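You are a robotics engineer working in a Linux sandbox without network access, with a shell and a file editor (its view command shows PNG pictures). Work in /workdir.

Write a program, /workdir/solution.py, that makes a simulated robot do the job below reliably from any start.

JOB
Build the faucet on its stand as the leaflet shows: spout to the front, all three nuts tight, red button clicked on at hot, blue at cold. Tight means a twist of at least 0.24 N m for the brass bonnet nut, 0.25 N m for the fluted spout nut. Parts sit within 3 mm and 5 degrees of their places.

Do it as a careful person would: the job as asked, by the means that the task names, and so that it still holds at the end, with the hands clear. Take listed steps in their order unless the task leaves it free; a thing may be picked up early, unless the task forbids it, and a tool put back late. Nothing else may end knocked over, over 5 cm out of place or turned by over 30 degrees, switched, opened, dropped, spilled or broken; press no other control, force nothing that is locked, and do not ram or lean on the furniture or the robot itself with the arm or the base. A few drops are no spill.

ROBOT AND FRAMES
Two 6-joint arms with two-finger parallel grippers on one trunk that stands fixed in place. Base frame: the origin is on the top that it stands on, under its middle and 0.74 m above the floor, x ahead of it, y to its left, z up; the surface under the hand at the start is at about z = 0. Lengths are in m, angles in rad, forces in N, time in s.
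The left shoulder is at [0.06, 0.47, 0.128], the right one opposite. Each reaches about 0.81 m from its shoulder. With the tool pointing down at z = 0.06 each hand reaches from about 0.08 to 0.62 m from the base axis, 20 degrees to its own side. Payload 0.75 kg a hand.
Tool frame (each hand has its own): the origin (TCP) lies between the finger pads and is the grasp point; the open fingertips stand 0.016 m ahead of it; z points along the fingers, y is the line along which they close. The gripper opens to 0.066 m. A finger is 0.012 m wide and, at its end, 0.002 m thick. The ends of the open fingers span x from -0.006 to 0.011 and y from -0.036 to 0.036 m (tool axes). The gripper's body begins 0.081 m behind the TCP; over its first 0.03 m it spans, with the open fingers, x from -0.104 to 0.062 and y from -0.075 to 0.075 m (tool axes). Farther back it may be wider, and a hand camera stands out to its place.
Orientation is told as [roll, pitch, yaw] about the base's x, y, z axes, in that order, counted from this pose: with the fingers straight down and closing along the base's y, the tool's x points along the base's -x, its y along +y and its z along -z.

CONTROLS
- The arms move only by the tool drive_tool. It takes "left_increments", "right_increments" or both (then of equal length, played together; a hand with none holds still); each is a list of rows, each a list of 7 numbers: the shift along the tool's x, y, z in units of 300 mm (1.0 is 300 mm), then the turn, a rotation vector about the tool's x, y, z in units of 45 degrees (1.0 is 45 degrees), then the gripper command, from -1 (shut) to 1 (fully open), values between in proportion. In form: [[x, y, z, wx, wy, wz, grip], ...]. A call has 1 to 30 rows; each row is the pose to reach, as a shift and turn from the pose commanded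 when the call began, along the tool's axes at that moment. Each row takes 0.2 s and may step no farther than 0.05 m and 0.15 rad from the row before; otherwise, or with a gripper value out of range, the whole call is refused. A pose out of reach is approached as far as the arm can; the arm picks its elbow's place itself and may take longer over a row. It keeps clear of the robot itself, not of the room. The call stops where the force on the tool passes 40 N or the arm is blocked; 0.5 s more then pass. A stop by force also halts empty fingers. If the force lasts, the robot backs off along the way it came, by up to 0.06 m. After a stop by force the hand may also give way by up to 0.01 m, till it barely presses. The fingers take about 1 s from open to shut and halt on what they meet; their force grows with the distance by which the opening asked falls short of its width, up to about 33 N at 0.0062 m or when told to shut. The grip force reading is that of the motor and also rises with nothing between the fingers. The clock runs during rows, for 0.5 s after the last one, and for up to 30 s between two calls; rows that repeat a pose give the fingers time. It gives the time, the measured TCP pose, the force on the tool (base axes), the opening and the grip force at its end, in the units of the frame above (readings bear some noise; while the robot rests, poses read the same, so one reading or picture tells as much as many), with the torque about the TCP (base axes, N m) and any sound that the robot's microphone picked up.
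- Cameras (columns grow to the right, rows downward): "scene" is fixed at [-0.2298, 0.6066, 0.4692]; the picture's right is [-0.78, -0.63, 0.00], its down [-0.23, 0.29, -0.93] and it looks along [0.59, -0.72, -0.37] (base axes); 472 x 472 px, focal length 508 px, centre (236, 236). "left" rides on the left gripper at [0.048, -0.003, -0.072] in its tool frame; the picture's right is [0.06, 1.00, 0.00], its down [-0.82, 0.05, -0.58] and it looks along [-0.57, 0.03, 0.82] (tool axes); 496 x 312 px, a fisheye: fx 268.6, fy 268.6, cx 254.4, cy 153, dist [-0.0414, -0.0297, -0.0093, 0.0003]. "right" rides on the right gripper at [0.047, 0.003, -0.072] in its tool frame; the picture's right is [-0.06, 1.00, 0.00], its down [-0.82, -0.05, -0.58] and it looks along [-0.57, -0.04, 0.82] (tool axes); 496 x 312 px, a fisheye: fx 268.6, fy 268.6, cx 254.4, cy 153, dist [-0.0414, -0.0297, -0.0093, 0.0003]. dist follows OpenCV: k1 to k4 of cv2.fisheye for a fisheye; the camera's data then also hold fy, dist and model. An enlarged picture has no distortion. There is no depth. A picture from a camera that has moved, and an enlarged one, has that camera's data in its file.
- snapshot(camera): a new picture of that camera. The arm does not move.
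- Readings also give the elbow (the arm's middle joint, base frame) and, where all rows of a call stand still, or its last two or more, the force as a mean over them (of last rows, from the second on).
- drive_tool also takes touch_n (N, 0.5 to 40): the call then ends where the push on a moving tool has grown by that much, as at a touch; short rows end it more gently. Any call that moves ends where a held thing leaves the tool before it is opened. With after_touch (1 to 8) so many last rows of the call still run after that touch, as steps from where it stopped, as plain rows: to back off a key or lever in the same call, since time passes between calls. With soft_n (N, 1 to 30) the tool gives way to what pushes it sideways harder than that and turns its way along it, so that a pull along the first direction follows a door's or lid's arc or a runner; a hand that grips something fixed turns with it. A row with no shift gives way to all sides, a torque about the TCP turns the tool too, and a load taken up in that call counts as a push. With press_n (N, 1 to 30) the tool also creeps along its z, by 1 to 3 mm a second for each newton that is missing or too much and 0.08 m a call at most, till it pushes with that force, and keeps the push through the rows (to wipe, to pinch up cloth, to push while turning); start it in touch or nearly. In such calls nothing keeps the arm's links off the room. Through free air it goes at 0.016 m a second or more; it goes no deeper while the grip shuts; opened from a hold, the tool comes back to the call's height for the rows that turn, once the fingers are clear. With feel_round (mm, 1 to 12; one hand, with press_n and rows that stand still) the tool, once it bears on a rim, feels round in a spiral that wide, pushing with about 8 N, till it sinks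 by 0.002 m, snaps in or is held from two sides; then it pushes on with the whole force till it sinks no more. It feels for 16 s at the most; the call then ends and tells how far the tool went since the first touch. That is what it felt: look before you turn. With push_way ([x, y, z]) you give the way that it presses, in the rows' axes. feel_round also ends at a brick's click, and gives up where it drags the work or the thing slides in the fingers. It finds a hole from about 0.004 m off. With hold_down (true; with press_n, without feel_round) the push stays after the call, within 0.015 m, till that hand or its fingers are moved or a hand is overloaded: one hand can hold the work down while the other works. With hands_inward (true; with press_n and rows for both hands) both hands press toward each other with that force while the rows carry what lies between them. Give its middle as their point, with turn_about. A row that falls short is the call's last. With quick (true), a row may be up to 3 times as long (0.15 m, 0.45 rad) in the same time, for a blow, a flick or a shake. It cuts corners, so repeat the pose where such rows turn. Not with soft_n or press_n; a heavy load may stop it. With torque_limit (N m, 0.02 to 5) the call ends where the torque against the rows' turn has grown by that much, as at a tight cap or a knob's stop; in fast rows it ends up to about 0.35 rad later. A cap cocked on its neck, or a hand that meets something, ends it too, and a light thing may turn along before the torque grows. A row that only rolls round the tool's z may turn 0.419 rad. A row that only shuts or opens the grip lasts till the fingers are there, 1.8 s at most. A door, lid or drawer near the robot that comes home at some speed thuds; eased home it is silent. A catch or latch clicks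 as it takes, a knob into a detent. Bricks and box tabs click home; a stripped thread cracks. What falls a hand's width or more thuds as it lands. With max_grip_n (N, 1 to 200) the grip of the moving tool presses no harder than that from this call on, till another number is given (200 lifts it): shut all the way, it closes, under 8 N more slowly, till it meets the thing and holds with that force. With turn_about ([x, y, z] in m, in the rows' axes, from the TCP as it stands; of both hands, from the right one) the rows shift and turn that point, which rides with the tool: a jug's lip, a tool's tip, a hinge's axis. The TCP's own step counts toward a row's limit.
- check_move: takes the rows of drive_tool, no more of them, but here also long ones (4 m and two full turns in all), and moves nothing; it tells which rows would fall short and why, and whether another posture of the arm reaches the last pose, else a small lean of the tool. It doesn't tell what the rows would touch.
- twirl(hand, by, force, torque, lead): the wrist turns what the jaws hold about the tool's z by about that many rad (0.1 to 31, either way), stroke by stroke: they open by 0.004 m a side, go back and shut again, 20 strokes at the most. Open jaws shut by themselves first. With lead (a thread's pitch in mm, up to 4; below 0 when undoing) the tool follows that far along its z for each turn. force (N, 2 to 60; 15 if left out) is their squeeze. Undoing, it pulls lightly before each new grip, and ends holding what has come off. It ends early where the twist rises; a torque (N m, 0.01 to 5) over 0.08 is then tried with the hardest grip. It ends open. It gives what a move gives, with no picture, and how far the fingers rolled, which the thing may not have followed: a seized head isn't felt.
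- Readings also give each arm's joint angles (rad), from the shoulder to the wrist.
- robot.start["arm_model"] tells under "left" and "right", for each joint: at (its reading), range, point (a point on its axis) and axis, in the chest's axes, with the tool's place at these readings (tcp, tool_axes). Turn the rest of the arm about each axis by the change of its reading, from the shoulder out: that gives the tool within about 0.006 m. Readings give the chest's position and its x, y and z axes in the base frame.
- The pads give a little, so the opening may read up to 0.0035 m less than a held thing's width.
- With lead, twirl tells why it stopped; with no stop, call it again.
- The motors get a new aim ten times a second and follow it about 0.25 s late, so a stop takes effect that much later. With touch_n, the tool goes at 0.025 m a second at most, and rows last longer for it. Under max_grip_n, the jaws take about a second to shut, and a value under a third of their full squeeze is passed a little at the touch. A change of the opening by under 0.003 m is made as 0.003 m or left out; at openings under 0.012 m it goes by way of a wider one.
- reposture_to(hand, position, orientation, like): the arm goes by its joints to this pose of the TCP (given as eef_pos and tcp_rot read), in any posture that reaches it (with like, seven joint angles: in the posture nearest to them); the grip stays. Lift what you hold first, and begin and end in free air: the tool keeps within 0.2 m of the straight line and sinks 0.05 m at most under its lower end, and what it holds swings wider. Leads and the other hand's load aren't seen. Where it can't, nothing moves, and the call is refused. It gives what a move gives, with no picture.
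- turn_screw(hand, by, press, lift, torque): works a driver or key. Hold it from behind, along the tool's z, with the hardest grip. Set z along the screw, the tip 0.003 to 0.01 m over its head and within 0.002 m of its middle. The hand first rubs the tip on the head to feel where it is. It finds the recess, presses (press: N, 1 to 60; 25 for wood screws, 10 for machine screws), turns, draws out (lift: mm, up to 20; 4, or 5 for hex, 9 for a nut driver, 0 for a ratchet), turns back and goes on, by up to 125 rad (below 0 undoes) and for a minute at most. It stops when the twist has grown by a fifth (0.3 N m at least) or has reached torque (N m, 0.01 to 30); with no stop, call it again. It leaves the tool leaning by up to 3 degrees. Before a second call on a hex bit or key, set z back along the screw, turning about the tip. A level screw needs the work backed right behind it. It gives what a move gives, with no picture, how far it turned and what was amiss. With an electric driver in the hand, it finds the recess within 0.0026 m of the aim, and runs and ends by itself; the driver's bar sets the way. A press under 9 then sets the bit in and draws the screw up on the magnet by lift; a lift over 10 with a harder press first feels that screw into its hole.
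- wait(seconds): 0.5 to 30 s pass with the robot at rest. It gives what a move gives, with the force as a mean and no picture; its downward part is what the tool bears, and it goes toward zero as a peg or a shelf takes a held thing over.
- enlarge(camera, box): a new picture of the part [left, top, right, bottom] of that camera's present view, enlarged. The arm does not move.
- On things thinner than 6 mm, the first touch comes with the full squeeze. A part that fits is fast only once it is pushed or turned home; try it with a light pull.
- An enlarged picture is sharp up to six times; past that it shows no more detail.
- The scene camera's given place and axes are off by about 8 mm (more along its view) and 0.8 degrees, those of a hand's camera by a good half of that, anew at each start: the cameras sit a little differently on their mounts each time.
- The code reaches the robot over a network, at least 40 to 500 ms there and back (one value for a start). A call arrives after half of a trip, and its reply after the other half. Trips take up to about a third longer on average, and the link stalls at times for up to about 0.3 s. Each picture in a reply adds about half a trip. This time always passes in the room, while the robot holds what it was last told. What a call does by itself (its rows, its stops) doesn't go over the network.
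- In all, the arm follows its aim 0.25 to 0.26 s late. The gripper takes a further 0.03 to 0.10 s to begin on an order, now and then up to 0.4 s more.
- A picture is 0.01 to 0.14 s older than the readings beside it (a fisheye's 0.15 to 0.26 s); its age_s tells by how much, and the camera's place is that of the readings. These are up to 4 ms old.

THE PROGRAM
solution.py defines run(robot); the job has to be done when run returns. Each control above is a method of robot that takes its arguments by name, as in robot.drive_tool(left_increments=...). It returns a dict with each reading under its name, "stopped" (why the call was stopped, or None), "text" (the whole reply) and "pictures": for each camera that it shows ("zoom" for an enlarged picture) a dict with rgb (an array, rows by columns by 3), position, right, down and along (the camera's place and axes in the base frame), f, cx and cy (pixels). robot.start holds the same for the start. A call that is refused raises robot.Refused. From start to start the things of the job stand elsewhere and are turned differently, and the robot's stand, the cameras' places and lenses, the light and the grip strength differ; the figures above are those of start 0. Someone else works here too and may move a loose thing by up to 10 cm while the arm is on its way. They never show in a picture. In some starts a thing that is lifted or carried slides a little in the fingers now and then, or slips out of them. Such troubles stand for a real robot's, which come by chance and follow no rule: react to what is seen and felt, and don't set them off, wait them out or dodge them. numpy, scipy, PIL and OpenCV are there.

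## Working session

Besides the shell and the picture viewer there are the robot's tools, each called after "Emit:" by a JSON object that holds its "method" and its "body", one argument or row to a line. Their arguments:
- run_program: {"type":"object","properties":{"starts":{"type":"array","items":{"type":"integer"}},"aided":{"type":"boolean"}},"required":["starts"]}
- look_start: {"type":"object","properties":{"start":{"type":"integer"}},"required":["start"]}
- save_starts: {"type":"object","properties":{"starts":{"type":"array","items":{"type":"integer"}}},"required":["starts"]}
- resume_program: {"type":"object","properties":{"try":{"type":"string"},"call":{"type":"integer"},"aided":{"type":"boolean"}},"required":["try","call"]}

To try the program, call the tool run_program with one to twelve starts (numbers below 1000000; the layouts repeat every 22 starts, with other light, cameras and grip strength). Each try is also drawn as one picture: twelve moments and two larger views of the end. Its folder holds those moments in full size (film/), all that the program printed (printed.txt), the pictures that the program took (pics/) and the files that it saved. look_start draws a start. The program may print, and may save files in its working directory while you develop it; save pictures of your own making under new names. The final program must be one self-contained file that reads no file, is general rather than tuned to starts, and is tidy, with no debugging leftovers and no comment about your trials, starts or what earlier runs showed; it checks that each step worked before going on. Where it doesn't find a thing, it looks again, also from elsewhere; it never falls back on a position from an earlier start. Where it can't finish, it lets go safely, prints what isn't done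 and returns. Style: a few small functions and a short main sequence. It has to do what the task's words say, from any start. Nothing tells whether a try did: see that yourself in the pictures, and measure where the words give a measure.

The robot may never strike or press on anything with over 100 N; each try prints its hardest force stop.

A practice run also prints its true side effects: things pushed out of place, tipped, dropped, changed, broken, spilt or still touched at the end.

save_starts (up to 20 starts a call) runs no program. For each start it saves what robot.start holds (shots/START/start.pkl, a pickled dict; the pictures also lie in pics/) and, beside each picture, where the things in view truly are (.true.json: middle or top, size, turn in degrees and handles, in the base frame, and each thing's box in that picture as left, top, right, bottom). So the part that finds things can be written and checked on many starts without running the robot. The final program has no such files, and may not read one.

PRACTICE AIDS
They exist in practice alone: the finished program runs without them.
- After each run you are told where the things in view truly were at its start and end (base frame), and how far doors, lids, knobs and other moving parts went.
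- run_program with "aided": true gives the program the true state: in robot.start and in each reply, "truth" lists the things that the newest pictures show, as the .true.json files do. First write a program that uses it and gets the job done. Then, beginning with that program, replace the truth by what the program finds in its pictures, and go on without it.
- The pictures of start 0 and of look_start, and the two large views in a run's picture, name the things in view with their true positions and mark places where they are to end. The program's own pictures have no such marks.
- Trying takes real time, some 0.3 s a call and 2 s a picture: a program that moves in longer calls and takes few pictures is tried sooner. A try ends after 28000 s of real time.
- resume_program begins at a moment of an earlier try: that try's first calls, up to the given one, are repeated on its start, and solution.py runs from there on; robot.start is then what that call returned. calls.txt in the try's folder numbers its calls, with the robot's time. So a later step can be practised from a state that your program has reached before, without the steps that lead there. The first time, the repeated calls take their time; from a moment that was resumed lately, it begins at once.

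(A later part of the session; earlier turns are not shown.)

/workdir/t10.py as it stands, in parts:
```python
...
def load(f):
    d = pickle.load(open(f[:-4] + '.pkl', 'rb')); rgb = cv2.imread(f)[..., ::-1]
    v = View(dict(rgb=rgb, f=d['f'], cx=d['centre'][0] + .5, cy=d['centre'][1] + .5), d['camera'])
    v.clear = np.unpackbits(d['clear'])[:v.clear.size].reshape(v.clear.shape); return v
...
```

View /workdir/v/a.png

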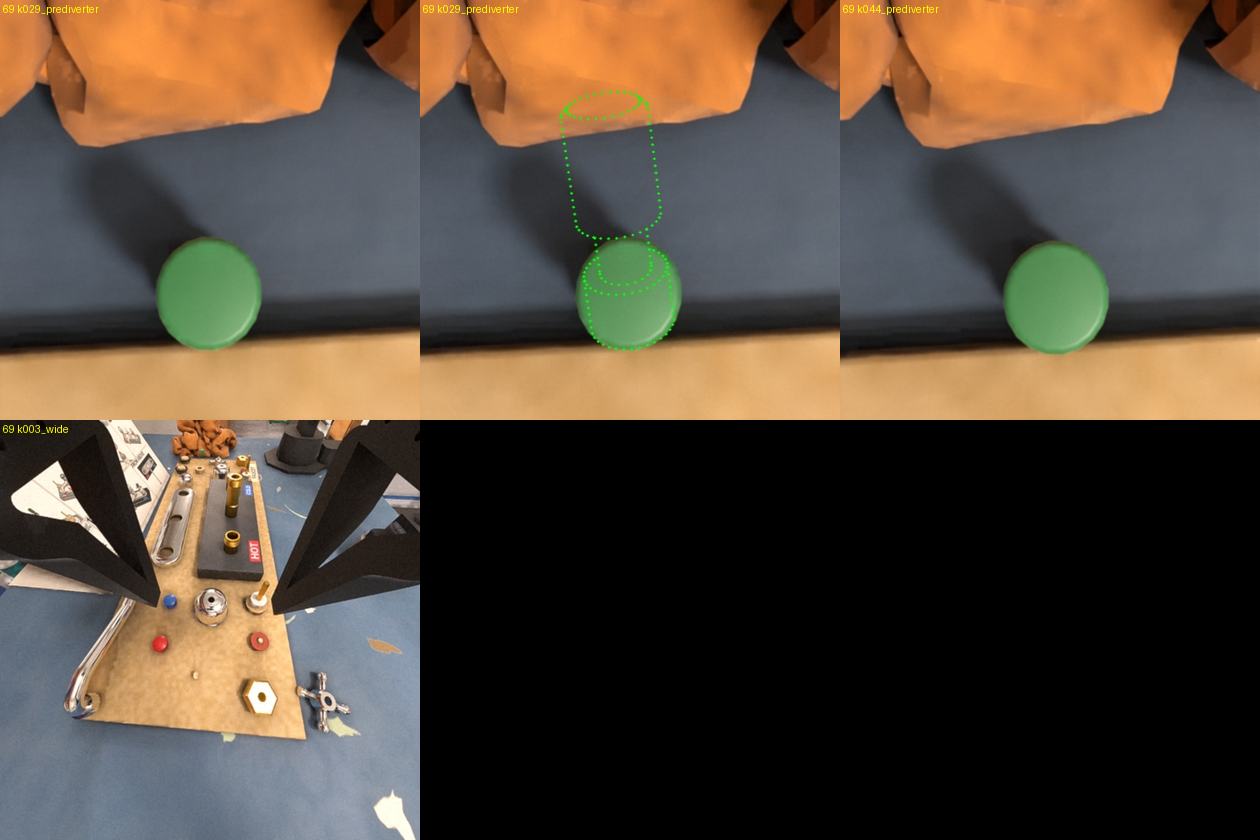

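```bash
cd /workdir; ./st 060_start65 6 80 170 | tail -n +10; echo; ./st 060_start67 6 80 170 | tail -12;  ./st 060_start67 7 8 170; cat tr; ./tr 060_start67 590 602
```

```text
 held bonnet nut k058 (1.3 107.9 138.3 y-60 t1.4) moved [-0.3 0.4 -0. 0.1] c 0.16 TRUE d[0.8 -0.7 -0.3] z138 y-60 t1 slide [0.6 -0.1]
 settle 3.5/0.5 0.6/-1.4 2.1/-1.6 1.4/-0.6 0.6/0.3 1.5/-1.5 0.6/-1.3
 sink 4 21.1/5~0.8 17.7/4~0.5 16.9/1~0.5 16.2/3~0.3 [0.3 -0.1]
 settle 0.6/3.5 0.5/1.8 0.3/-1.5
 sink 4 2.3/2~0.4 0.8/4~0.5 -1.6/3~0.2 -2.1/6~0.2 [0.2 -0.2]
 sink 4 27.9/5 24.5/4 .. 2.9/4 -0.0/14 -0.0/15 -0.0/15 [-0.2 -0.1]
 settle 1.4/-0.2
 #652 drive_tool: stopped in row 25 (left hand): the torque grew by the amount asked
 creep (-1.5 102.1 85.4 h-130 l0) lag 0.15 Mz 0.02 w 31.0
 creep (-1.6 102.1 85.2 h-134 l0) lag 0.08 Mz 0.03 w 31.0
 creep (-1.4 102.2 85.3 h-137 l0) lag 0.10 Mz 0.06 w 31.0
 creep (-1.4 102.3 85.3 h-140 l0) lag 0.09 Mz 0.06 w 31.0
 creep (-1.3 102.3 85.3 h-143 l0) lag 0.09 Mz 0.09 w 31.0
 creep (-1.4 102.4 85.3 h-146 l0) lag 0.10 Mz 0.11 w 31.0
 creep (-1.3 102.4 85.3 h-149 l0) lag 0.06 Mz 0.05 w 31.0
 creep (-1.3 102.4 85.3 h-152 l0) lag 0.10 Mz 0.04 w 31.0
 creep (-1.2 102.5 85.3 h-155 l1) lag 0.10 Mz 0.03 w 31.0
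 creep (-1.2 102.4 85.3 h-158 l1) lag 0.09 Mz 0.09 w 31.0
 creep (-1.4 102.6 85.1 h-161 l1) lag 0.10 Mz 0.04 w 31.0
 creep (-1.3 102.7 85.1 h-164 l1) lag 0.08 Mz 0.05 w 31.0
 stroke (2.0 103.6 90.1 h-163 l0) w 35.2 Mz 0.04 [-4.2 10.4 0.2]
 stroke (3.4 104.3 87.9 h-162 l0) w 32.9 Mz 0.03 [4.2 -0.8 4.9]
 stroke (1.0 103.0 87.7 h-161 l0) w 31.2 Mz 0.07 [-6.9 11.9 -0.3]
 stroke (-1.2 102.5 88.0 h-161 l0) w 31.0 Mz 0.08 [0.4 -2.9 4.2]
 stroke (-0.9 102.5 86.7 h-160 l0) w 31.0 Mz 0.06 [-2.5 4.8 0.1]
 #714 drive_tool: stopped in row 8 (left hand): the torque grew by the amount asked
 creep (-0.3 101.3 86.5 h56 l0) lag 0.26 Mz 0.06 w 31.0
 #716 drive_tool: stopped in row 2 (left hand): the force on the tool passed its limit at 40 N
 TROUBLE a nut jams
 restate [-0.9 1.9 -9.4 1.3 0.9 0.1] [12.9 -17.2 30.1]
 settle 6.1/-2.1
 #727 drive_tool: stopped in row 2 (left hand): the force on the tool passed its limit at 40 N
 proud -6.3
 restate [-1.9 3.6 -24.6 2.8 1.7 -0.1] [2.8 -4.2 6.8]
 settle 3.7/-20.8 2.6/-11.0 0.3/-2.2
 #740 drive_tool: stopped in row 6 (left hand): the torque grew by the amount asked
 creep (3.8 104.9 79.5 h39 l1) lag 0.28 Mz 0.20 w 31.3
 creep (3.6 104.8 79.5 h36 l1) lag 0.26 Mz 0.14 w 31.3
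 creep (3.5 104.6 79.5 h33 l1) lag 0.28 Mz 0.21 w 31.3
 creep (3.4 104.6 79.5 h30 l1) lag 0.29 Mz 0.18 w 31.3
 creep (3.6 104.3 79.6 h27 l1) lag 0.30 Mz 0.22 w 31.3
 creep (3.6 104.1 79.6 h24 l1) lag 0.24 Mz 0.21 w 31.3
 creep (3.5 104.0 79.5 h21 l1) lag 0.26 Mz 0.24 w 31.3
 creep (3.3 103.9 79.4 h18 l1) lag 0.28 Mz 0.26 w 31.2
 creep (3.1 103.8 79.4 h15 l1) lag 0.35 Mz 0.17 w 31.2
 creep (2.8 103.7 79.4 h12 l1) lag 0.26 Mz 0.17 w 31.2
 creep (2.6 103.6 79.4 h9 l1) lag 0.32 Mz 0.22 w 31.2
 creep (2.4 103.5 79.4 h6 l1) lag 0.35 Mz 0.18 w 31.2
 TROUBLE the fingers missed the bonnet nut
 restate [-0.3 0.5 -3. 0.3 0.2 0.1] [12.4 -19.4 6.1]
 settle 1.3/1.5 1.1/1.0 1.0/-0.1 1.1/-0.2 0.8/-0.5 0.8/-0.4
 sink 4 33.8/5 28.8/-4 .. 12.1/4 7.8/1 1.3/4 0.2/6 [-0.5 0.8]
 proud -6.8
 settle 0.7/0.3
 #792 drive_tool: stopped in row 9 (left hand): the torque grew by the amount asked
 creep (-0.0 101.5 88.5 h1 l1) lag 0.48 Mz 0.23 w 31.0
 creep (-0.1 101.5 88.5 h-2 l1) lag 0.46 Mz 0.31 w 31.0
 creep (-0.1 101.6 88.5 h-5 l1) lag 0.59 Mz 0.38 w 31.0
 creep (-0.2 101.5 88.5 h-8 l1) lag 0.66 Mz 0.51 w 31.0

 sink 4 25.5/-1~0.3 22.0/5~0.8 .. 6.8/4~0.5 4.4/5~0.3 1.4/4~0.1 -2.5/4~0.2 [0.2 -0. ]
 sink 4 27.9/5 24.4/5 .. 2.5/5 0.5/12 0.5/15 0.5/21 [-0.2 -0.1]
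 settle 1.1/-0.7
 stroke (0.6 102.1 85.8 h-180 l0) w 31.1 Mz 0.02 [-5.9 5.4 6.2]
 stroke (-1.4 102.4 85.5 h-179 l1) w 31.1 Mz 0.05 [-6.5 9.1 2.5]
 stroke (-0.7 102.7 88.1 h-179 l1) w 31.1 Mz 0.06 [-1.8 1.4 5.7]
 stroke (-1.0 102.9 86.8 h-179 l0) w 31.1 Mz 0.08 [-2.3 1.4 6.3]
 stroke (-0.2 102.8 85.7 h-178 l0) w 31.1 Mz 0.10 [3.5 -9.2 12.5]
 stroke (0.5 102.9 89.4 h-178 l0) w 31.1 Mz 0.04 [-4.7 9.9 2. ]
 #589 drive_tool: stopped in row 7 (left hand): the torque grew by the amount asked
 creep (-0.4 101.8 87.8 h40 l0) lag 0.76 Mz 0.43 w 31.1
 creep (-0.3 101.8 87.8 h38 l0) lag 1.03 Mz 0.68 w 31.1
== STEP 7 diverter y=0 call 595 t=1146 16:16:13 cpu 39 rss 428
 plan diverter right 0.0 (93.8 -309.5 52.0 h15 l0) -> (0.9 1.6 137.0 h60 l0)
 restate [-0.3 0. -0.6 0.1 -0.1 0. ] [3.2 -4.3 5. ]
 #598 drive_tool: stopped in row 7 (left hand): the force on the tool passed its limit at 40 N
 TROUBLE the left hand was stopped: stopped in row 7 (left hand): the force on the tool passed its limit at 40 N
 restate [-0.3 0.3 -2.9 0.3 0.1 0. ] [3.1 -5.3 5.6]
 plan diverter right 0.0 (91.8 -315.5 52.0 h15 l0) -> (0.9 1.6 137.0 h60 l0)
 pre diverter k043 (91.0 -315.7 12.0 y-0 t0.0) moved [1. 0.3 0. -0. ] c 0.30 TRUE d[0.9 4.7 -0. ] z12 y150 t0 slide [2.3 -3.2]
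#!/bin/bash
# tr RUN from to
d=$(ls -d /workdir/runs/$1* | tail -1); awk -v a=$2 -v b=$3 '{n=substr($1,2)+0; if(n>=a&&n<=b)print}' $d/trace.log | sed 's/\. / /g; s/\.\]/]/g; s/  */ /g; s/\[ /[/g'
#590 l rows 2 (-0.4 101.8 87.8 h40 l0) F [-2 4 6] w 31.1/0.0 lag [2 21 8 -1 -1 -54] bias [2 4 2 -1 -2 -1] dq [-0 0 -0 0 0 2]
#591 l rows 2 (-0.3 101.8 87.8 h38 l0) F [0 -1 7] w 31.1/0.0 lag [3 21 8 -1 -1 -73] bias [2 4 2 -1 -2 -1] dq [-0 0 -1 0 0 -33]
#592 l rows 3 (-0.4 101.8 87.7 h38 l0) F [5 -11 8] w 31.1/0.0 lag [2 -5 1 -1 -2 0] bias [2 4 2 -1 -2 -1] dq [0 -0 1 -0 -1 -2]
#593 l rows 1 (-0.2 101.7 87.7 h40 l0) F [2 -1 -1] w 45.9/46.0 lag [1 -4 -0 2 1 -28] bias [2 4 2 -1 -2 -1] dq [1 -1 2 -3 -3 28]
#594 l rows 2 (-0.3 101.7 87.8 h40 l0) F [-0 0 -1] w 45.9/46.0 lag [1 -4 -1 2 1 -27] bias [2 4 2 -1 -2 -1] dq [0 -0 0 -0 0 -1]
#595 l rows 7 (-0.9 101.4 104.8 h41 l0) F [-1 2 -7] w 45.9/46.0 lag [1 -31 -4 -1 0 -28] bias [2 4 2 -1 -2 -1] dq [1 -8 -45 -0 58 26]
#596 l rows 4 (-1.7 102.7 130.2 h42 l0) F [-1 2 -8] w 45.9/46.0 lag [2 -25 -13 -2 2 -22] bias [2 4 2 -1 -2 -1] dq [-0 -13 -63 1 83 21]
#598 l rows 25 (-5.0 130.0 140.4 h33 l0) F [-7 13 -4] w 50.0/46.0 lag [-349 -813 596 3 217 -1434] bias [2 4 2 -1 -2 -1] dq [-21 -113 152 1 -51 -180]
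#599 l rows 1 (-5.8 126.8 140.2 h34 l0) F [-2 7 -1] w 58.1/58.0 lag [-5 -8 12 2 -3 -10] bias [2 4 2 -1 -2 -1] dq [5 8 -12 -2 3 10]
#600 l rows 2 (-5.8 126.6 140.2 h34 l0) F [-2 5 -1] w 58.1/58.0 lag [-6 -9 14 2 -3 -10] bias [2 4 2 -1 -2 -1] dq [0 1 -1 0 0 0]
#601 l rows 9 (-6.4 122.2 172.0 h34 l1) F [-4 9 -7] w 58.1/58.0 lag [-3 -31 13 -2 -1 -9] bias [2 4 2 -1 -2 -1] dq [5 -0 -106 1 98 7]
#602 l rows 4 (-7.0 118.1 188.2 h34 l0) F [-9 16 -7] w 65.9/66.0 lag [-3 -7 11 0 -3 -9] bias [2 4 2 -1 -2 -1] dq [5 24 -94 -1 79 8]
```

```bash
cd /workdir; ./tr 060_start65 636 668 | cut -c1-150; echo; ./tr 060_start65 708 760 | cut -c1-150; ./mo 2 400 060_start65:058+
```

```text
#636 l rows 2 (-0.3 101.9 108.8 h-60 l12) F [3 -4 6] w 31.0/0.0 lag [2 93 15 -7 18 -3] bias [1 79 10 -3 19 -3] dq [-0 1 2 2 -3 1]
#637 l rows 2 (-1.0 102.8 99.3 h-60 l11) F [1 -1 5] w 31.0/0.0 lag [2 91 16 -6 20 -3] bias [1 79 10 -3 19 -3] dq [0 13 7 -1 -4 0]
#638 l rows 2 (0.1 101.9 92.4 h-60 l11) F [2 -4 4] w 31.0/0.0 lag [2 82 29 -6 8 -2] bias [1 79 10 -3 19 -3] dq [-1 9 7 -1 -18 -2]
#639 l rows 2 (-0.4 101.9 89.5 h-60 l11) F [5 -6 14] w 31.0/0.0 lag [0 81 33 -3 -3 -5] bias [1 79 10 -3 19 -3] dq [2 1 9 -3 -9 3]
#640 l rows 2 (-0.4 101.9 89.4 h-60 l11) F [4 -7 15] w 31.0/0.0 lag [0 86 34 -3 -5 -6] bias [1 79 10 -3 19 -3] dq [-0 -3 6 0 -7 1]
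#641 l rows 2 (-0.4 101.9 89.4 h-60 l11) F [0 0 15] w 31.0/0.0 lag [1 100 32 -4 5 -4] bias [1 79 10 -3 19 -3] dq [-0 -3 6 1 -7 -2]
#642 l rows 3 (-0.5 101.4 90.9 h-60 l11) F [-8 12 -6] w 31.0/0.0 lag [-0 67 16 -2 13 -6] bias [1 79 10 -3 19 -3] dq [1 0 -6 -1 5 3]
#643 l rows 1 (0.0 100.6 92.5 h-60 l12) F [-8 10 -5] w 46.0/46.0 lag [-0 68 19 -3 15 -5] bias [1 79 10 -3 19 -3] dq [-0 -1 -3 1 -1 -1]
#644 l rows 2 (0.1 100.4 92.9 h-60 l12) F [-7 10 -4] w 46.0/46.0 lag [-0 68 21 -3 13 -5] bias [1 79 10 -3 19 -3] dq [0 1 -2 -0 2 0]
#645 l rows 7 (-0.5 100.4 114.2 h-60 l12) F [-0 1 -7] w 46.0/46.0 lag [0 49 -2 -4 26 -4] bias [1 79 10 -3 19 -3] dq [0 -15 -46 1 59 6]
#646 l rows 30 (-0.8 101.3 134.9 h60 l0) F [16 -24 5] w 46.0/46.0 lag [1 43 30 -0 6 -5] bias [1 79 10 -3 19 -3] dq [9 209 -458 -28 453 2112]
#648 l rows 6 (1.4 101.4 122.8 h60 l0) F [17 -25 5] w 46.0/46.0 lag [0 36 39 -4 2 -1] bias [-1 77 16 -0 14 -5] dq [-10 -4 49 14 -44 -15]
#649 l rows 9 (0.4 101.3 87.0 h60 l0) F [16 -23 3] w 46.0/46.0 lag [4 45 20 -6 19 -1] bias [1 74 22 -3 11 -2] dq [4 -19 155 -7 -142 10]
#650 l rows 1 (0.1 101.9 87.3 h60 l0) F [6 -6 0] w 31.0/0.0 lag [4 44 23 -4 12 -3] bias [1 76 16 -3 17 -3] dq [1 1 -3 -2 7 2]
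#651 l rows 2 (0.1 101.9 87.6 h60 l0) F [7 -10 -1] w 31.0/0.0 lag [3 45 22 -3 13 -3] bias [1 76 16 -3 17 -3] dq [0 -1 1 -0 -1 0]
#652 l rows 30 (-1.5 102.1 85.7 h-128 l0) F [3 -3 0] w 31.0/0.0 lag [-4 71 35 -5 11 -906] bias [1 76 16 -3 17 -3] dq [5 8 -10 2 3 -3282]
#653 l rows 3 (-1.5 102.1 85.4 h-130 l0) F [-9 13 18] w 31.0/0.0 lag [-2 66 42 -9 4 -11] bias [1 76 16 -3 17 -3] dq [-1 4 -7 3 7 -41]
#654 l rows 2 (-1.6 102.1 85.2 h-134 l0) F [9 -18 34] w 31.0/0.0 lag [-3 65 45 -6 2 -5] bias [1 76 16 -3 17 -3] dq [1 2 -2 -2 2 -58]
#655 l rows 2 (-1.4 102.2 85.3 h-137 l0) F [7 -11 6] w 31.0/0.0 lag [-3 64 45 -6 1 -7] bias [1 76 16 -3 17 -3] dq [0 0 -1 -1 1 -51]
#656 l rows 2 (-1.4 102.3 85.3 h-140 l0) F [3 -5 2] w 31.0/0.0 lag [-4 65 44 -5 1 -7] bias [1 76 16 -3 17 -3] dq [0 -1 1 -1 -0 -53]
#657 l rows 2 (-1.3 102.3 85.3 h-143 l0) F [5 -8 4] w 31.0/0.0 lag [-3 65 44 -6 1 -7] bias [1 76 16 -3 17 -3] dq [-0 -0 0 1 -0 -52]
#658 l rows 2 (-1.4 102.4 85.3 h-146 l0) F [-4 6 -0] w 31.0/0.0 lag [-4 65 45 -5 0 -7] bias [1 76 16 -3 17 -3] dq [0 0 -1 -0 1 -52]
#659 l rows 2 (-1.3 102.4 85.3 h-149 l0) F [-9 12 0] w 31.0/0.0 lag [-3 65 44 -6 1 -4] bias [1 76 16 -3 17 -3] dq [-0 -1 1 1 -1 -55]
#660 l rows 2 (-1.3 102.4 85.3 h-152 l0) F [-4 6 0] w 31.0/0.0 lag [-4 67 41 -5 3 -7] bias [1 76 16 -3 17 -3] dq [0 -1 2 -1 -2 -49]
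#661 l rows 2 (-1.2 102.5 85.3 h-155 l1) F [-9 11 1] w 31.0/0.0 lag [-3 65 45 -5 -1 -7] bias [1 76 16 -3 17 -3] dq [-0 2 -3 0 3 -52]
#662 l rows 2 (-1.2 102.4 85.3 h-158 l1) F [-8 10 1] w 31.0/0.0 lag [-3 65 44 -5 -0 -7] bias [1 76 16 -3 17 -3] dq [0 -0 1 0 -0 -53]
#663 l rows 2 (-1.4 102.6 85.1 h-161 l1) F [-8 11 1] w 31.0/0.0 lag [-4 66 42 -5 0 -7] bias [1 76 16 -3 17 -3] dq [0 -1 2 -0 -0 -52]
#664 l rows 2 (-1.3 102.7 85.1 h-164 l1) F [-17 26 -3] w 31.0/0.0 lag [-4 63 47 -4 -5 -6] bias [1 76 16 -3 17 -3] dq [0 3 -5 -1 5 -54]
#665 l rows 3 (-1.1 102.5 85.3 h-164 l2) F [-18 30 -8] w 31.0/0.0 lag [1 47 51 -4 -13 -4] bias [1 76 16 -3 17 -3] dq [-0 18 -35 1 30 1]
#666 l rows 1 (-2.2 99.5 85.8 h-164 l1) F [3 -4 -1] w 46.0/46.0 lag [-3 47 52 -4 -5 -8] bias [1 76 16 -3 17 -3] dq [5 -0 -1 -0 -8 4]
#667 l rows 2 (-2.2 99.4 86.0 h-164 l1) F [3 -6 -1] w 46.0/46.0 lag [-3 47 53 -4 -6 -8] bias [1 76 16 -3 17 -3] dq [0 0 -2 0 1 0]
#668 l rows 11 (-3.0 95.0 93.0 h76 l0) F [4 -5 3] w 46.0/46.0 lag [-0 68 35 -7 5 -1] bias [1 76 16 -3 17 -3] dq [1 -3 -19 4 11 4181]

#708 l rows 1 (-0.9 102.6 86.8 h-160 l0) F [-2 2 -3] w 46.0/46.0 lag [-2 61 34 -7 5 -6] bias [-1 72 34 -10 5 0] dq [0 -0 -1 0 1 -0]
#709 l rows 2 (-0.9 102.5 87.0 h-160 l0) F [-1 1 -2] w 46.0/46.0 lag [-2 61 36 -7 4 -6] bias [-1 72 34 -10 5 0] dq [0 0 -1 0 1 0]
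#710 l rows 11 (-0.7 99.7 88.7 h80 l0) F [-1 3 -1] w 46.0/46.0 lag [-1 61 39 -8 3 -1] bias [-1 72 34 -10 5 0] dq [0 -1 -5 -1 2 4185]
#711 l rows 3 (-1.7 101.3 86.8 h80 l0) F [16 -23 2] w 46.0/46.0 lag [-7 44 29 -5 10 -8] bias [-1 72 34 -10 5 0] dq [-0 -8 21 1 -11 0]
#712 l rows 1 (0.1 101.6 86.9 h80 l0) F [10 -18 0] w 31.0/0.0 lag [-4 47 24 -6 18 -7] bias [-2 74 30 -9 8 -1] dq [-3 -3 5 1 -8 -1]
#713 l rows 2 (0.0 101.7 86.9 h80 l0) F [10 -17 0] w 31.0/0.0 lag [-4 47 23 -6 19 -7] bias [-2 74 30 -9 8 -1] dq [0 -1 1 -0 -1 0]
#714 l rows 30 (-0.1 101.4 86.8 h58 l0) F [-2 2 -0] w 31.0/0.0 lag [-1 71 51 -9 -4 -1702] bias [-2 74 30 -9 8 -1] dq [-1 7 -13 1 10 -392]
#715 l rows 3 (-0.3 101.3 86.5 h56 l0) F [4 -7 31] w 31.0/0.0 lag [-2 71 50 -7 -3 -18] bias [-2 74 30 -9 8 -1] dq [1 -0 1 -2 -1 -34]
#716 l rows 2 (-0.2 101.4 86.4 h53 l0) F [0 -1 1] w 31.0/0.0 lag [-2 70 50 -7 -4 -24] bias [-2 74 30 -9 8 -1] dq [-0 1 -1 -0 1 -47]
#717 l rows 1 (-0.1 101.4 86.4 h53 l0) F [2 -3 1] w 39.0/39.0 lag [0 -0 1 -0 -0 0] bias [-2 74 30 -9 8 -1] dq [-0 0 -1 0 0 -0]
#718 l rows 2 (-0.0 101.2 86.2 h53 l0) F [1 -2 1] w 39.0/39.0 lag [0 -2 2 -0 -1 0] bias [-2 74 30 -9 8 -1] dq [0 1 -2 -0 0 0]
#719 l rows 9 (-0.3 107.4 73.5 h53 l5) F [-10 14 -2] w 40.0/39.0 lag [2 14 8 -2 11 -2] bias [-2 74 30 -9 8 -1] dq [-4 73 -92 -7 104 1]
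#720 l rows 7 (-10.7 129.9 114.4 h53 l11) F [-2 3 -9] w 39.0/39.6 lag [4 -28 -13 1 12 -3] bias [-2 74 30 -9 8 -1] dq [-6 -11 -107 -10 224 -3]
#722 l rows 18 (-6.6 107.4 112.0 h19 l12) F [3 -6 6] w 39.0/39.6 lag [-1 2 -21 2 8 2] bias [1 76 16 -3 17 -3] dq [87 -61 125 -190 -206 -526]
#724 l rows 1 (-5.9 104.4 109.7 h19 l12) F [-5 10 -5] w 16.1/14.0 lag [-1 -5 -15 -3 17 -2] bias [-0 46 12 -2 6 -1] dq [0 7 -6 5 -9 4]
#725 l rows 2 (-5.8 104.2 109.7 h19 l12) F [-4 8 -5] w 15.6/14.0 lag [-1 -6 -12 -3 16 -2] bias [-0 46 12 -2 6 -1] dq [0 1 -3 -0 1 -0]
#726 l rows 4 (-6.3 103.4 102.6 h20 l12) F [6 -16 22] w 13.8/14.0 lag [-9 19 3 -3 -5 -0] bias [-0 46 12 -2 6 -1] dq [0 -70 152 4 -144 32]
#727 l rows 2 (-6.3 103.4 102.8 h20 l12) F [-1 2 2] w 13.7/14.0 lag [-8 59 4 -1 -8 1] bias [-0 46 12 -2 6 -1] dq [2 -7 13 -5 -13 3]
#728 l rows 3 (-6.4 103.4 102.7 h19 l12) F [-0 -1 14] w 13.9/14.0 lag [-2 36 9 1 9 0] bias [-0 46 12 -2 6 -1] dq [1 -1 3 -3 -3 -1]
#729 l rows 6 (-7.9 107.0 108.5 h19 l12) F [-9 17 -5] w 23.1/23.0 lag [1 9 -16 -0 12 -0] bias [-0 46 12 -2 6 -1] dq [-1 3 -25 1 45 -14]
#730 l rows 5 (-9.8 109.2 135.6 h18 l12) F [-14 23 -7] w 46.0/46.0 lag [-0 20 -17 -8 9 -3] bias [-0 46 12 -2 6 -1] dq [-0 60 -200 1 195 -42]
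#732 l rows 22 (-1.9 105.9 92.1 h80 l5) F [18 -25 2] w 46.0/46.0 lag [-3 -64 26 3 -20 1] bias [-0 46 12 -2 6 -1] dq [-80 97 -48 205 -3 1018]
#734 l rows 10 (-2.0 104.7 102.2 h80 l2) F [17 -22 3] w 46.0/46.0 lag [-0 -53 5 1 -5 -1] bias [-0 3 24 -1 -9 -1] dq [-0 -70 97 3 -80 -6]
#735 l rows 8 (-0.7 104.1 112.0 h80 l2) F [-0 2 -8] w 46.0/46.0 lag [3 -63 6 0 -12 2] bias [-0 -14 20 -1 -9 0] dq [0 -6 -21 -4 14 4]
#736 l rows 5 (0.0 101.3 120.8 h80 l0) F [9 -13 -1] w 46.0/46.0 lag [-1 -56 5 3 -7 -4] bias [-0 -25 22 1 -15 -0] dq [0 -18 3 4 -15 -0]
#737 l rows 9 (-1.7 105.9 80.4 h80 l1) F [6 -8 4] w 46.0/46.0 lag [-1 -4 -20 4 9 -3] bias [-1 -24 16 0 -9 -1] dq [-0 -14 160 -6 -133 -1]
#738 l rows 1 (1.0 106.8 80.0 h80 l0) F [1 1 3] w 31.3/0.0 lag [5 -4 -21 2 15 -3] bias [-1 -24 4 3 -3 -1] dq [-5 0 1 1 -5 -0]
#739 l rows 2 (1.0 106.8 80.0 h80 l0) F [1 0 2] w 31.3/0.0 lag [5 -4 -21 2 15 -3] bias [-1 -24 4 3 -3 -1] dq [-0 -0 -0 -0 0 0]
#740 l rows 30 (3.8 104.9 79.5 h41 l1) F [1 -1 1] w 31.3/0.0 lag [3 -11 6 2 20 -3501] bias [-1 -24 4 3 -3 -1] dq [-4 -3 7 1 -25 -688]
#741 l rows 2 (3.8 104.9 79.5 h39 l1) F [6 -7 -5] w 31.3/0.0 lag [3 -12 8 2 18 -20] bias [-1 -24 4 3 -3 -1] dq [-0 1 -2 0 2 -32]
#742 l rows 2 (3.6 104.8 79.5 h36 l1) F [-0 4 -8] w 31.3/0.0 lag [3 -12 8 1 18 -18] bias [-1 -24 4 3 -3 -1] dq [-0 -0 0 1 -0 -54]
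#743 l rows 2 (3.5 104.6 79.5 h33 l1) F [7 -9 -4] w 31.3/0.0 lag [2 -12 7 3 20 -20] bias [-1 -24 4 3 -3 -1] dq [1 -0 1 -2 -2 -51]
#744 l rows 2 (3.4 104.6 79.5 h30 l1) F [4 -3 -7] w 31.3/0.0 lag [3 -12 7 1 20 -21] bias [-1 -24 4 3 -3 -1] dq [-0 0 -0 2 -0 -52]
#745 l rows 2 (3.6 104.3 79.6 h27 l1) F [12 -17 0] w 31.3/0.0 lag [2 -13 11 2 18 -21] bias [-1 -24 4 3 -3 -1] dq [0 2 -3 -1 1 -52]
#746 l rows 2 (3.6 104.1 79.6 h24 l1) F [12 -17 -1] w 31.3/0.0 lag [3 -13 10 -0 20 -17] bias [-1 -24 4 3 -3 -1] dq [-1 -0 1 2 -2 -57]
#747 l rows 2 (3.5 104.0 79.5 h21 l1) F [12 -19 -0] w 31.3/0.0 lag [2 -13 10 0 21 -19] bias [-1 -24 4 3 -3 -1] dq [0 0 -0 -0 -1 -51]
#748 l rows 2 (3.3 103.9 79.4 h18 l1) F [14 -22 -1] w 31.2/0.0 lag [2 -10 5 -0 26 -20] bias [-1 -24 4 3 -3 -1] dq [0 -3 6 0 -5 -52]
#749 l rows 2 (3.1 103.8 79.4 h15 l1) F [6 -6 -3] w 31.2/0.0 lag [2 -11 5 -0 26 -25] bias [-1 -24 4 3 -3 -1] dq [0 0 -1 0 -0 -47]
#750 l rows 2 (2.8 103.7 79.4 h12 l1) F [0 2 -8] w 31.2/0.0 lag [2 -12 8 -2 23 -18] bias [-1 -24 4 3 -3 -1] dq [0 1 -3 1 3 -59]
#751 l rows 2 (2.6 103.6 79.4 h9 l1) F [14 -17 -0] w 31.2/0.0 lag [1 -12 8 -1 23 -23] bias [-1 -24 4 3 -3 -1] dq [1 0 -0 -1 0 -48]
#752 l rows 2 (2.4 103.5 79.4 h6 l1) F [-1 1 -8] w 31.2/0.0 lag [0 -11 6 0 25 -25] bias [-1 -24 4 3 -3 -1] dq [1 -1 2 -1 -2 -50]
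#753 l rows 3 (2.4 103.5 79.4 h6 l1) F [17 -24 0] w 31.2/0.0 lag [-1 -35 4 3 -3 1] bias [-1 -24 4 3 -3 -1] dq [-0 -0 0 0 -0 -2]
#754 l rows 1 (2.7 102.9 84.0 h6 l2) F [14 -22 1] w 46.2/46.0 lag [-1 -26 3 3 -0 -3] bias [-1 -24 4 3 -3 -1] dq [0 -9 1 -0 -2 4]
#755 l rows 2 (2.7 103.0 84.1 h6 l2) F [14 -19 2] w 46.2/46.0 lag [-1 -26 2 3 -0 -4] bias [-1 -24 4 3 -3 -1] dq [-0 -0 0 -0 0 1]
#756 l rows 5 (3.3 102.5 87.9 h67 l2) F [10 -14 0] w 46.2/46.0 lag [-0 -23 -6 -1 3 -1] bias [-1 -24 4 3 -3 -1] dq [-1 -12 10 4 -6 1055]
#757 l rows 3 (0.7 102.5 100.7 h67 l2) F [-12 19 -5] w 46.2/46.0 lag [4 22 -27 2 17 -8] bias [-1 -24 4 3 -3 -1] dq [6 0 -43 -5 54 -0]
#758 l rows 1 (-3.2 101.1 102.2 h66 l1) F [-14 19 -0] w 6.5/0.0 lag [-2 21 -19 -4 4 -1] bias [-1 -6 -8 4 6 -2] dq [5 1 -8 6 13 -6]
#759 l rows 2 (-3.2 101.1 102.2 h66 l1) F [-13 17 -0] w 6.5/0.0 lag [-2 21 -19 -4 4 -1] bias [-1 -6 -8 4 6 -2] dq [0 0 -0 -0 0 0]
#760 l rows 1 (-2.7 101.3 102.2 h66 l1) F [-10 14 -3] w 14.4/14.5 lag [-2 20 -19 -1 5 -5] bias [-1 -6 -8 4 6 -2] dq [0 0 -0 -3 -1 4]
```

View /workdir/v/a.png

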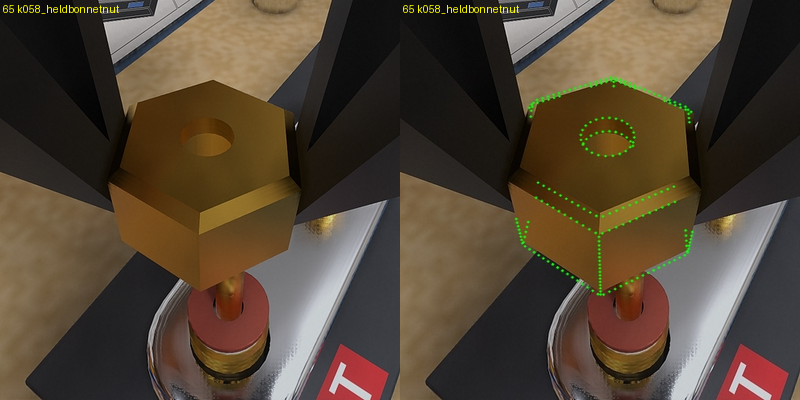

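```bash
cd /workdir; ./tr 060_start65 218 240 | cut -c1-150; echo; grep -n restate runs/060_start65/dev.log; cat > an6.py <<'EOF'
import pickle, sys, glob, numpy as np
for d in sorted(glob.glob('runs/' + sys.argv[1] + '*')):
    f = open(d + '/raw.pkl', 'rb'); R = []
    try:
        while 1: R.append(pickle.load(f))
    except EOFError: pass
    for side in ('right', 'left'):
        rs = [r for r in R if r['side'] == side]
        print(d[-7:], side[0], ' '.join('%d' % (r['bias'][1] * 1000) + ('S' if any(q['stopped'] for q in rs[i:i + 25]) else '') for i, r in enumerate(rs) if i % 25 == 0))
EOF
python3 an6.py 060
```

```text
#218 l rows 2 (0.5 101.8 95.7 h-15 l8) F [7 -11 15] w 12.7/13.0 lag [-0 18 -4 -0 -3 1] bias [-0 9 -15 -2 6 2] dq [1 -1 4 -3 -6 1]
#219 l rows 2 (0.7 101.7 95.3 h-15 l8) F [2 -2 15] w 12.7/13.0 lag [1 30 -0 -0 0 2] bias [-0 9 -15 -2 6 2] dq [-1 -0 2 2 -3 -1]
#220 l rows 2 (0.7 101.7 95.2 h-15 l8) F [-4 8 12] w 12.7/13.0 lag [1 42 4 1 1 2] bias [-0 9 -15 -2 6 2] dq [0 0 0 -0 -0 0]
#221 l rows 2 (0.4 101.7 94.9 h-15 l8) F [6 -11 28] w 12.7/13.0 lag [1 52 9 0 1 2] bias [-0 9 -15 -2 6 2] dq [-0 1 -0 1 1 -0]
#222 l rows 2 (0.4 101.7 94.9 h-15 l8) F [5 -10 31] w 12.7/13.0 lag [0 65 11 3 4 1] bias [-0 9 -15 -2 6 2] dq [0 -1 3 -2 -3 1]
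#223 l rows 2 (0.3 101.7 94.9 h-15 l8) F [-2 1 29] w 12.7/13.0 lag [-0 77 15 4 5 1] bias [-0 9 -15 -2 6 2] dq [0 -0 0 -0 -0 0]
#224 l rows 2 (0.4 101.8 95.1 h-15 l8) F [2 -2 2] w 12.7/13.0 lag [-0 87 21 7 4 0] bias [-0 9 -15 -2 6 2] dq [0 1 -2 -1 3 0]
#225 l rows 3 (0.7 101.1 97.7 h-15 l8) F [-9 11 -5] w 12.4/13.0 lag [0 -2 -7 -4 0 4] bias [-0 9 -15 -2 6 2] dq [-0 -0 -8 2 6 -2]
#226 l rows 6 (2.0 99.9 112.5 h-14 l9) F [-1 2 -7] w 21.5/22.0 lag [-0 -26 -18 3 13 -3] bias [-0 9 -15 -2 6 2] dq [0 -2 -46 -2 42 -3]
#227 l rows 4 (3.1 97.2 142.3 h-14 l9) F [-12 19 -7] w 66.0/66.0 lag [1 11 3 -4 -0 -3] bias [-0 9 -15 -2 6 2] dq [-1 9 -116 5 98 -8]
#229 l rows 19 (-43.4 251.2 47.4 h-45 l7) F [2 -1 5] w 66.0/66.0 lag [-4 -2 6 -2 -10 -6] bias [-0 9 -15 -2 6 2] dq [-155 -438 1056 82 -614 -676]
#232 l rows 1 (-42.5 251.8 45.6 h-44 l7) F [2 -2 4] w 37.0/37.0 lag [-5 -3 1 4 -3 -13] bias [-0 -1 -9 -1 -0 -1] dq [1 1 5 -6 -6 7]
#233 l rows 2 (-42.7 252.0 45.3 h-45 l7) F [2 -2 4] w 37.0/37.0 lag [-5 -3 0 4 -3 -11] bias [-0 -1 -9 -1 -0 -1] dq [-0 0 1 0 -0 -2]
#234 l rows 3 (-43.0 252.4 42.2 h-45 l7) F [8 -12 -2] w 37.0/37.0 lag [-4 -33 0 5 -8 -5] bias [-0 -1 -9 -1 -0 -1] dq [-3 -3 17 6 -27 -16]
#235 l rows 4 (-42.1 251.3 34.7 h-45 l8) F [1 -3 5] w 37.0/37.0 lag [-4 -0 7 4 -12 -1] bias [-1 -6 -7 1 -3 -2] dq [-1 15 7 3 -27 -2]
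#236 l rows 1 (-42.5 251.3 33.8 h-45 l8) F [2 -3 10] w 23.8/0.0 lag [-4 0 2 3 -6 -4] bias [-1 -8 -4 2 -6 -2] dq [0 -0 4 1 -6 3]
#237 l rows 2 (-42.5 251.3 33.8 h-45 l8) F [2 -3 9] w 23.8/0.0 lag [-4 0 2 3 -6 -4] bias [-1 -8 -4 2 -6 -2] dq [0 0 0 0 0 0]
#238 l rows 18 (-43.2 252.0 45.6 h-45 l8) F [-0 -0 -8] w 23.8/0.0 lag [-1 -36 -18 -1 6 3] bias [-1 -8 -4 2 -6 -2] dq [-1 -23 -12 2 36 -5]
#239 l rows 8 (-43.3 251.8 65.9 h-45 l8) F [-2 0 -9] w 23.8/0.0 lag [-1 -39 -18 -0 11 -1] bias [-1 -8 -4 2 -6 -2] dq [-0 -34 -29 2 62 -1]
#240 l rows 19 (-0.5 99.8 140.5 h-60 l8) F [14 -19 5] w 23.8/0.0 lag [2 -47 0 -1 -4 -4] bias [-1 -8 -4 2 -6 -2] dq [123 449 -989 22 542 -138]

60:   restate [-0.1  0.1  0.2  0.  -0.1  0. ] [2.4 1.4 3.3]
78:   restate [ 0.  -0.1 -0.3  0.   0.   0. ] [-5.3  7.7 -0.5]
136:   restate [-0.2  0.4  0.3  0.1  0.1 -0.1] [ 1.1  0.5 -1.2]
177:   restate [ 0.1  0.1  0.3 -0.  -0.1  0. ] [ 2.   1.2 -1.3]
213:   restate [-0.9  1.9 -9.4  1.3  0.9  0.1] [ 12.9 -17.2  30.1]
217:   restate [ -1.9   3.6 -24.6   2.8   1.7  -0.1] [ 2.8 -4.2  6.8]
233:   restate [-0.3  0.5 -3.   0.3  0.2  0.1] [ 12.4 -19.4   6.1]
245:   restate [ 0.1 -0.2  1.7 -0.1 -0.1 -0. ] [  9.  -13.3   5.8]
389:   restate [-0.1 -0.2  0.1 -0.   0.1 -0. ] [-2.7 -2.9 -3.8]
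start58 r 0 -3 -8 -3 -3 -1 -1 -4 -3 -5S -2 0S -14 -22 -24 -19 -19 -27 -22 -22 -24 -21 -24S -22 -15 -17 -17 -16 -15
start58 l 0 12 0 3 3S 4 -14 -18 -20S -18 -13 -19 -14 -14 -18 -18
start59 r 0 -3 -2 -1 -3 0 0 0 -1 -3 -1 -1S -21 -26 -22 -22 -23 -22 -22 -17 -20 -18 -18 -19S -14 -15 -14 -13 -12 -12
start59 l 0 2 4S -10 -15 -12S -16 -16 -15 -17 -18S -18 -12 -10 -15 -11 -17 -14
start60 r 0 -7 -7 -2 -6 -3 -3 -6 -9 -5 -2S -3 -14 -15 -16 -15S -15 -15 -17 -21 -15 -12 -13 -14 -17 -14 -11S -15 -16 -15 -18 -18 -17
start60 l 0 2 3S -13 -15 -15 -15 -15S -19 -1S 7 -13 -8 -11 -17 -17 -15
start61 r 0 -7 -7 0 -5 1 0 -3 -3 -1 -2S -10 -20 -16 -18 -18 -17 -17 -16 -15 -17S -15 -2S -14 -15 -13 -10 -15
start61 l 0 6 3 5 4 3 7 5 5S 1 -19 -16 -12 -11 -20 -12
start62 r 0 -5 -8 -1 -2 -2 -2 -3 -1 -1 0S -10 -15 -12 -11 -15 -13 -13 -12 -14 -14 -9 -9S -12 -16 -15 -8 -14
start62 l 0 5 4 5 4 6 10 7 8S 9S 7S -14 -11 -13 -15 -11 -14 -10
start63 r 0 -7 -7 -2 -4 -1 -1 0 -2 0 -2S -6 -8 -12 -10 -12 -12 -11 -7 -8 -8 -6S -6S 3S -6 -9 -12 -10 -10 -10
start63 l 0 6 5 5 3 4 6 2 4S -10 -15 -16 -17 -18 -19 -16
start64 r 0 -10 -7 -1 -6 -2 -4 -4 -4 -6 -6S -8S -4 -12 -12 -15 -14 -12S -13 -15 -16 -14 -18 -14 -12 -19 -15 -16S -16 -15 -15 -12 -16
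start64 l 0 2 0 6 4S -8 -16 -18 -16S -15 -16 -18 -15 -18 -15 -16
start65 r 0 -5 -6 -1 0S -14 -15 -16S -12 -13 -15 -12 -14 -17S -16 -16 -14 -15 -16 -13 -21 -16 -13 -16 -20 -18S -8 -2S -14 -13 -13 -15 -14
start65 l 0 5 4S -8 -12 -14 88 78 78S 75 73S 46S -23 -18S -15 -19 -17 -12 -11 -17 -15
start66 r 0 -5 -6 -1 0 -2 -3 -3 1 -1S -2 -1S -8 -12 -7 -9 -9 -20 -15 -14 -14 -15 -13 -13S -14 -13 -13 -13 -13
start66 l 0 3 4 4 6 4 13 4 5S -16 -24 -23 -17 -16 -17 -15
start67 r 0 -5 -8 -3 -3 -5 -7 -7 -9 -9S -8 -4S -11 -15 -16 -14 -15 -15 -13 -14 -11S -11 -12 -12 -14 -11 -12S -14 -15 -15 -14 -21 -17
start67 l 0 6 4 4 4 6 8 3 2S 4S -16 -14 -15 -12 -16 -20 -17 -17 -19
start68 r 0 -5 -8 0 -3 -3 0 -2 -1 0 0 -6 -6S -10 -8 -10S -12 -14 -15 -18 -16 -14 -20 -22 -18 -18 -8 -10 -15 -15 -16 -16S -14 -13 -13 -12 -15 -19
start68 l 0 6 0 3 1S 1 -18 -23 -19S -24S -17 -13 -15 -15 -20 -15 -15 -15
start69 r 0 -4 -7 0 -4 -6 -1 -3 -1 -2 -3 -5S -9 -8 -10 -9 -10
start69 l 0 6 5 9 6 8 11 9 6S 6 -12
```

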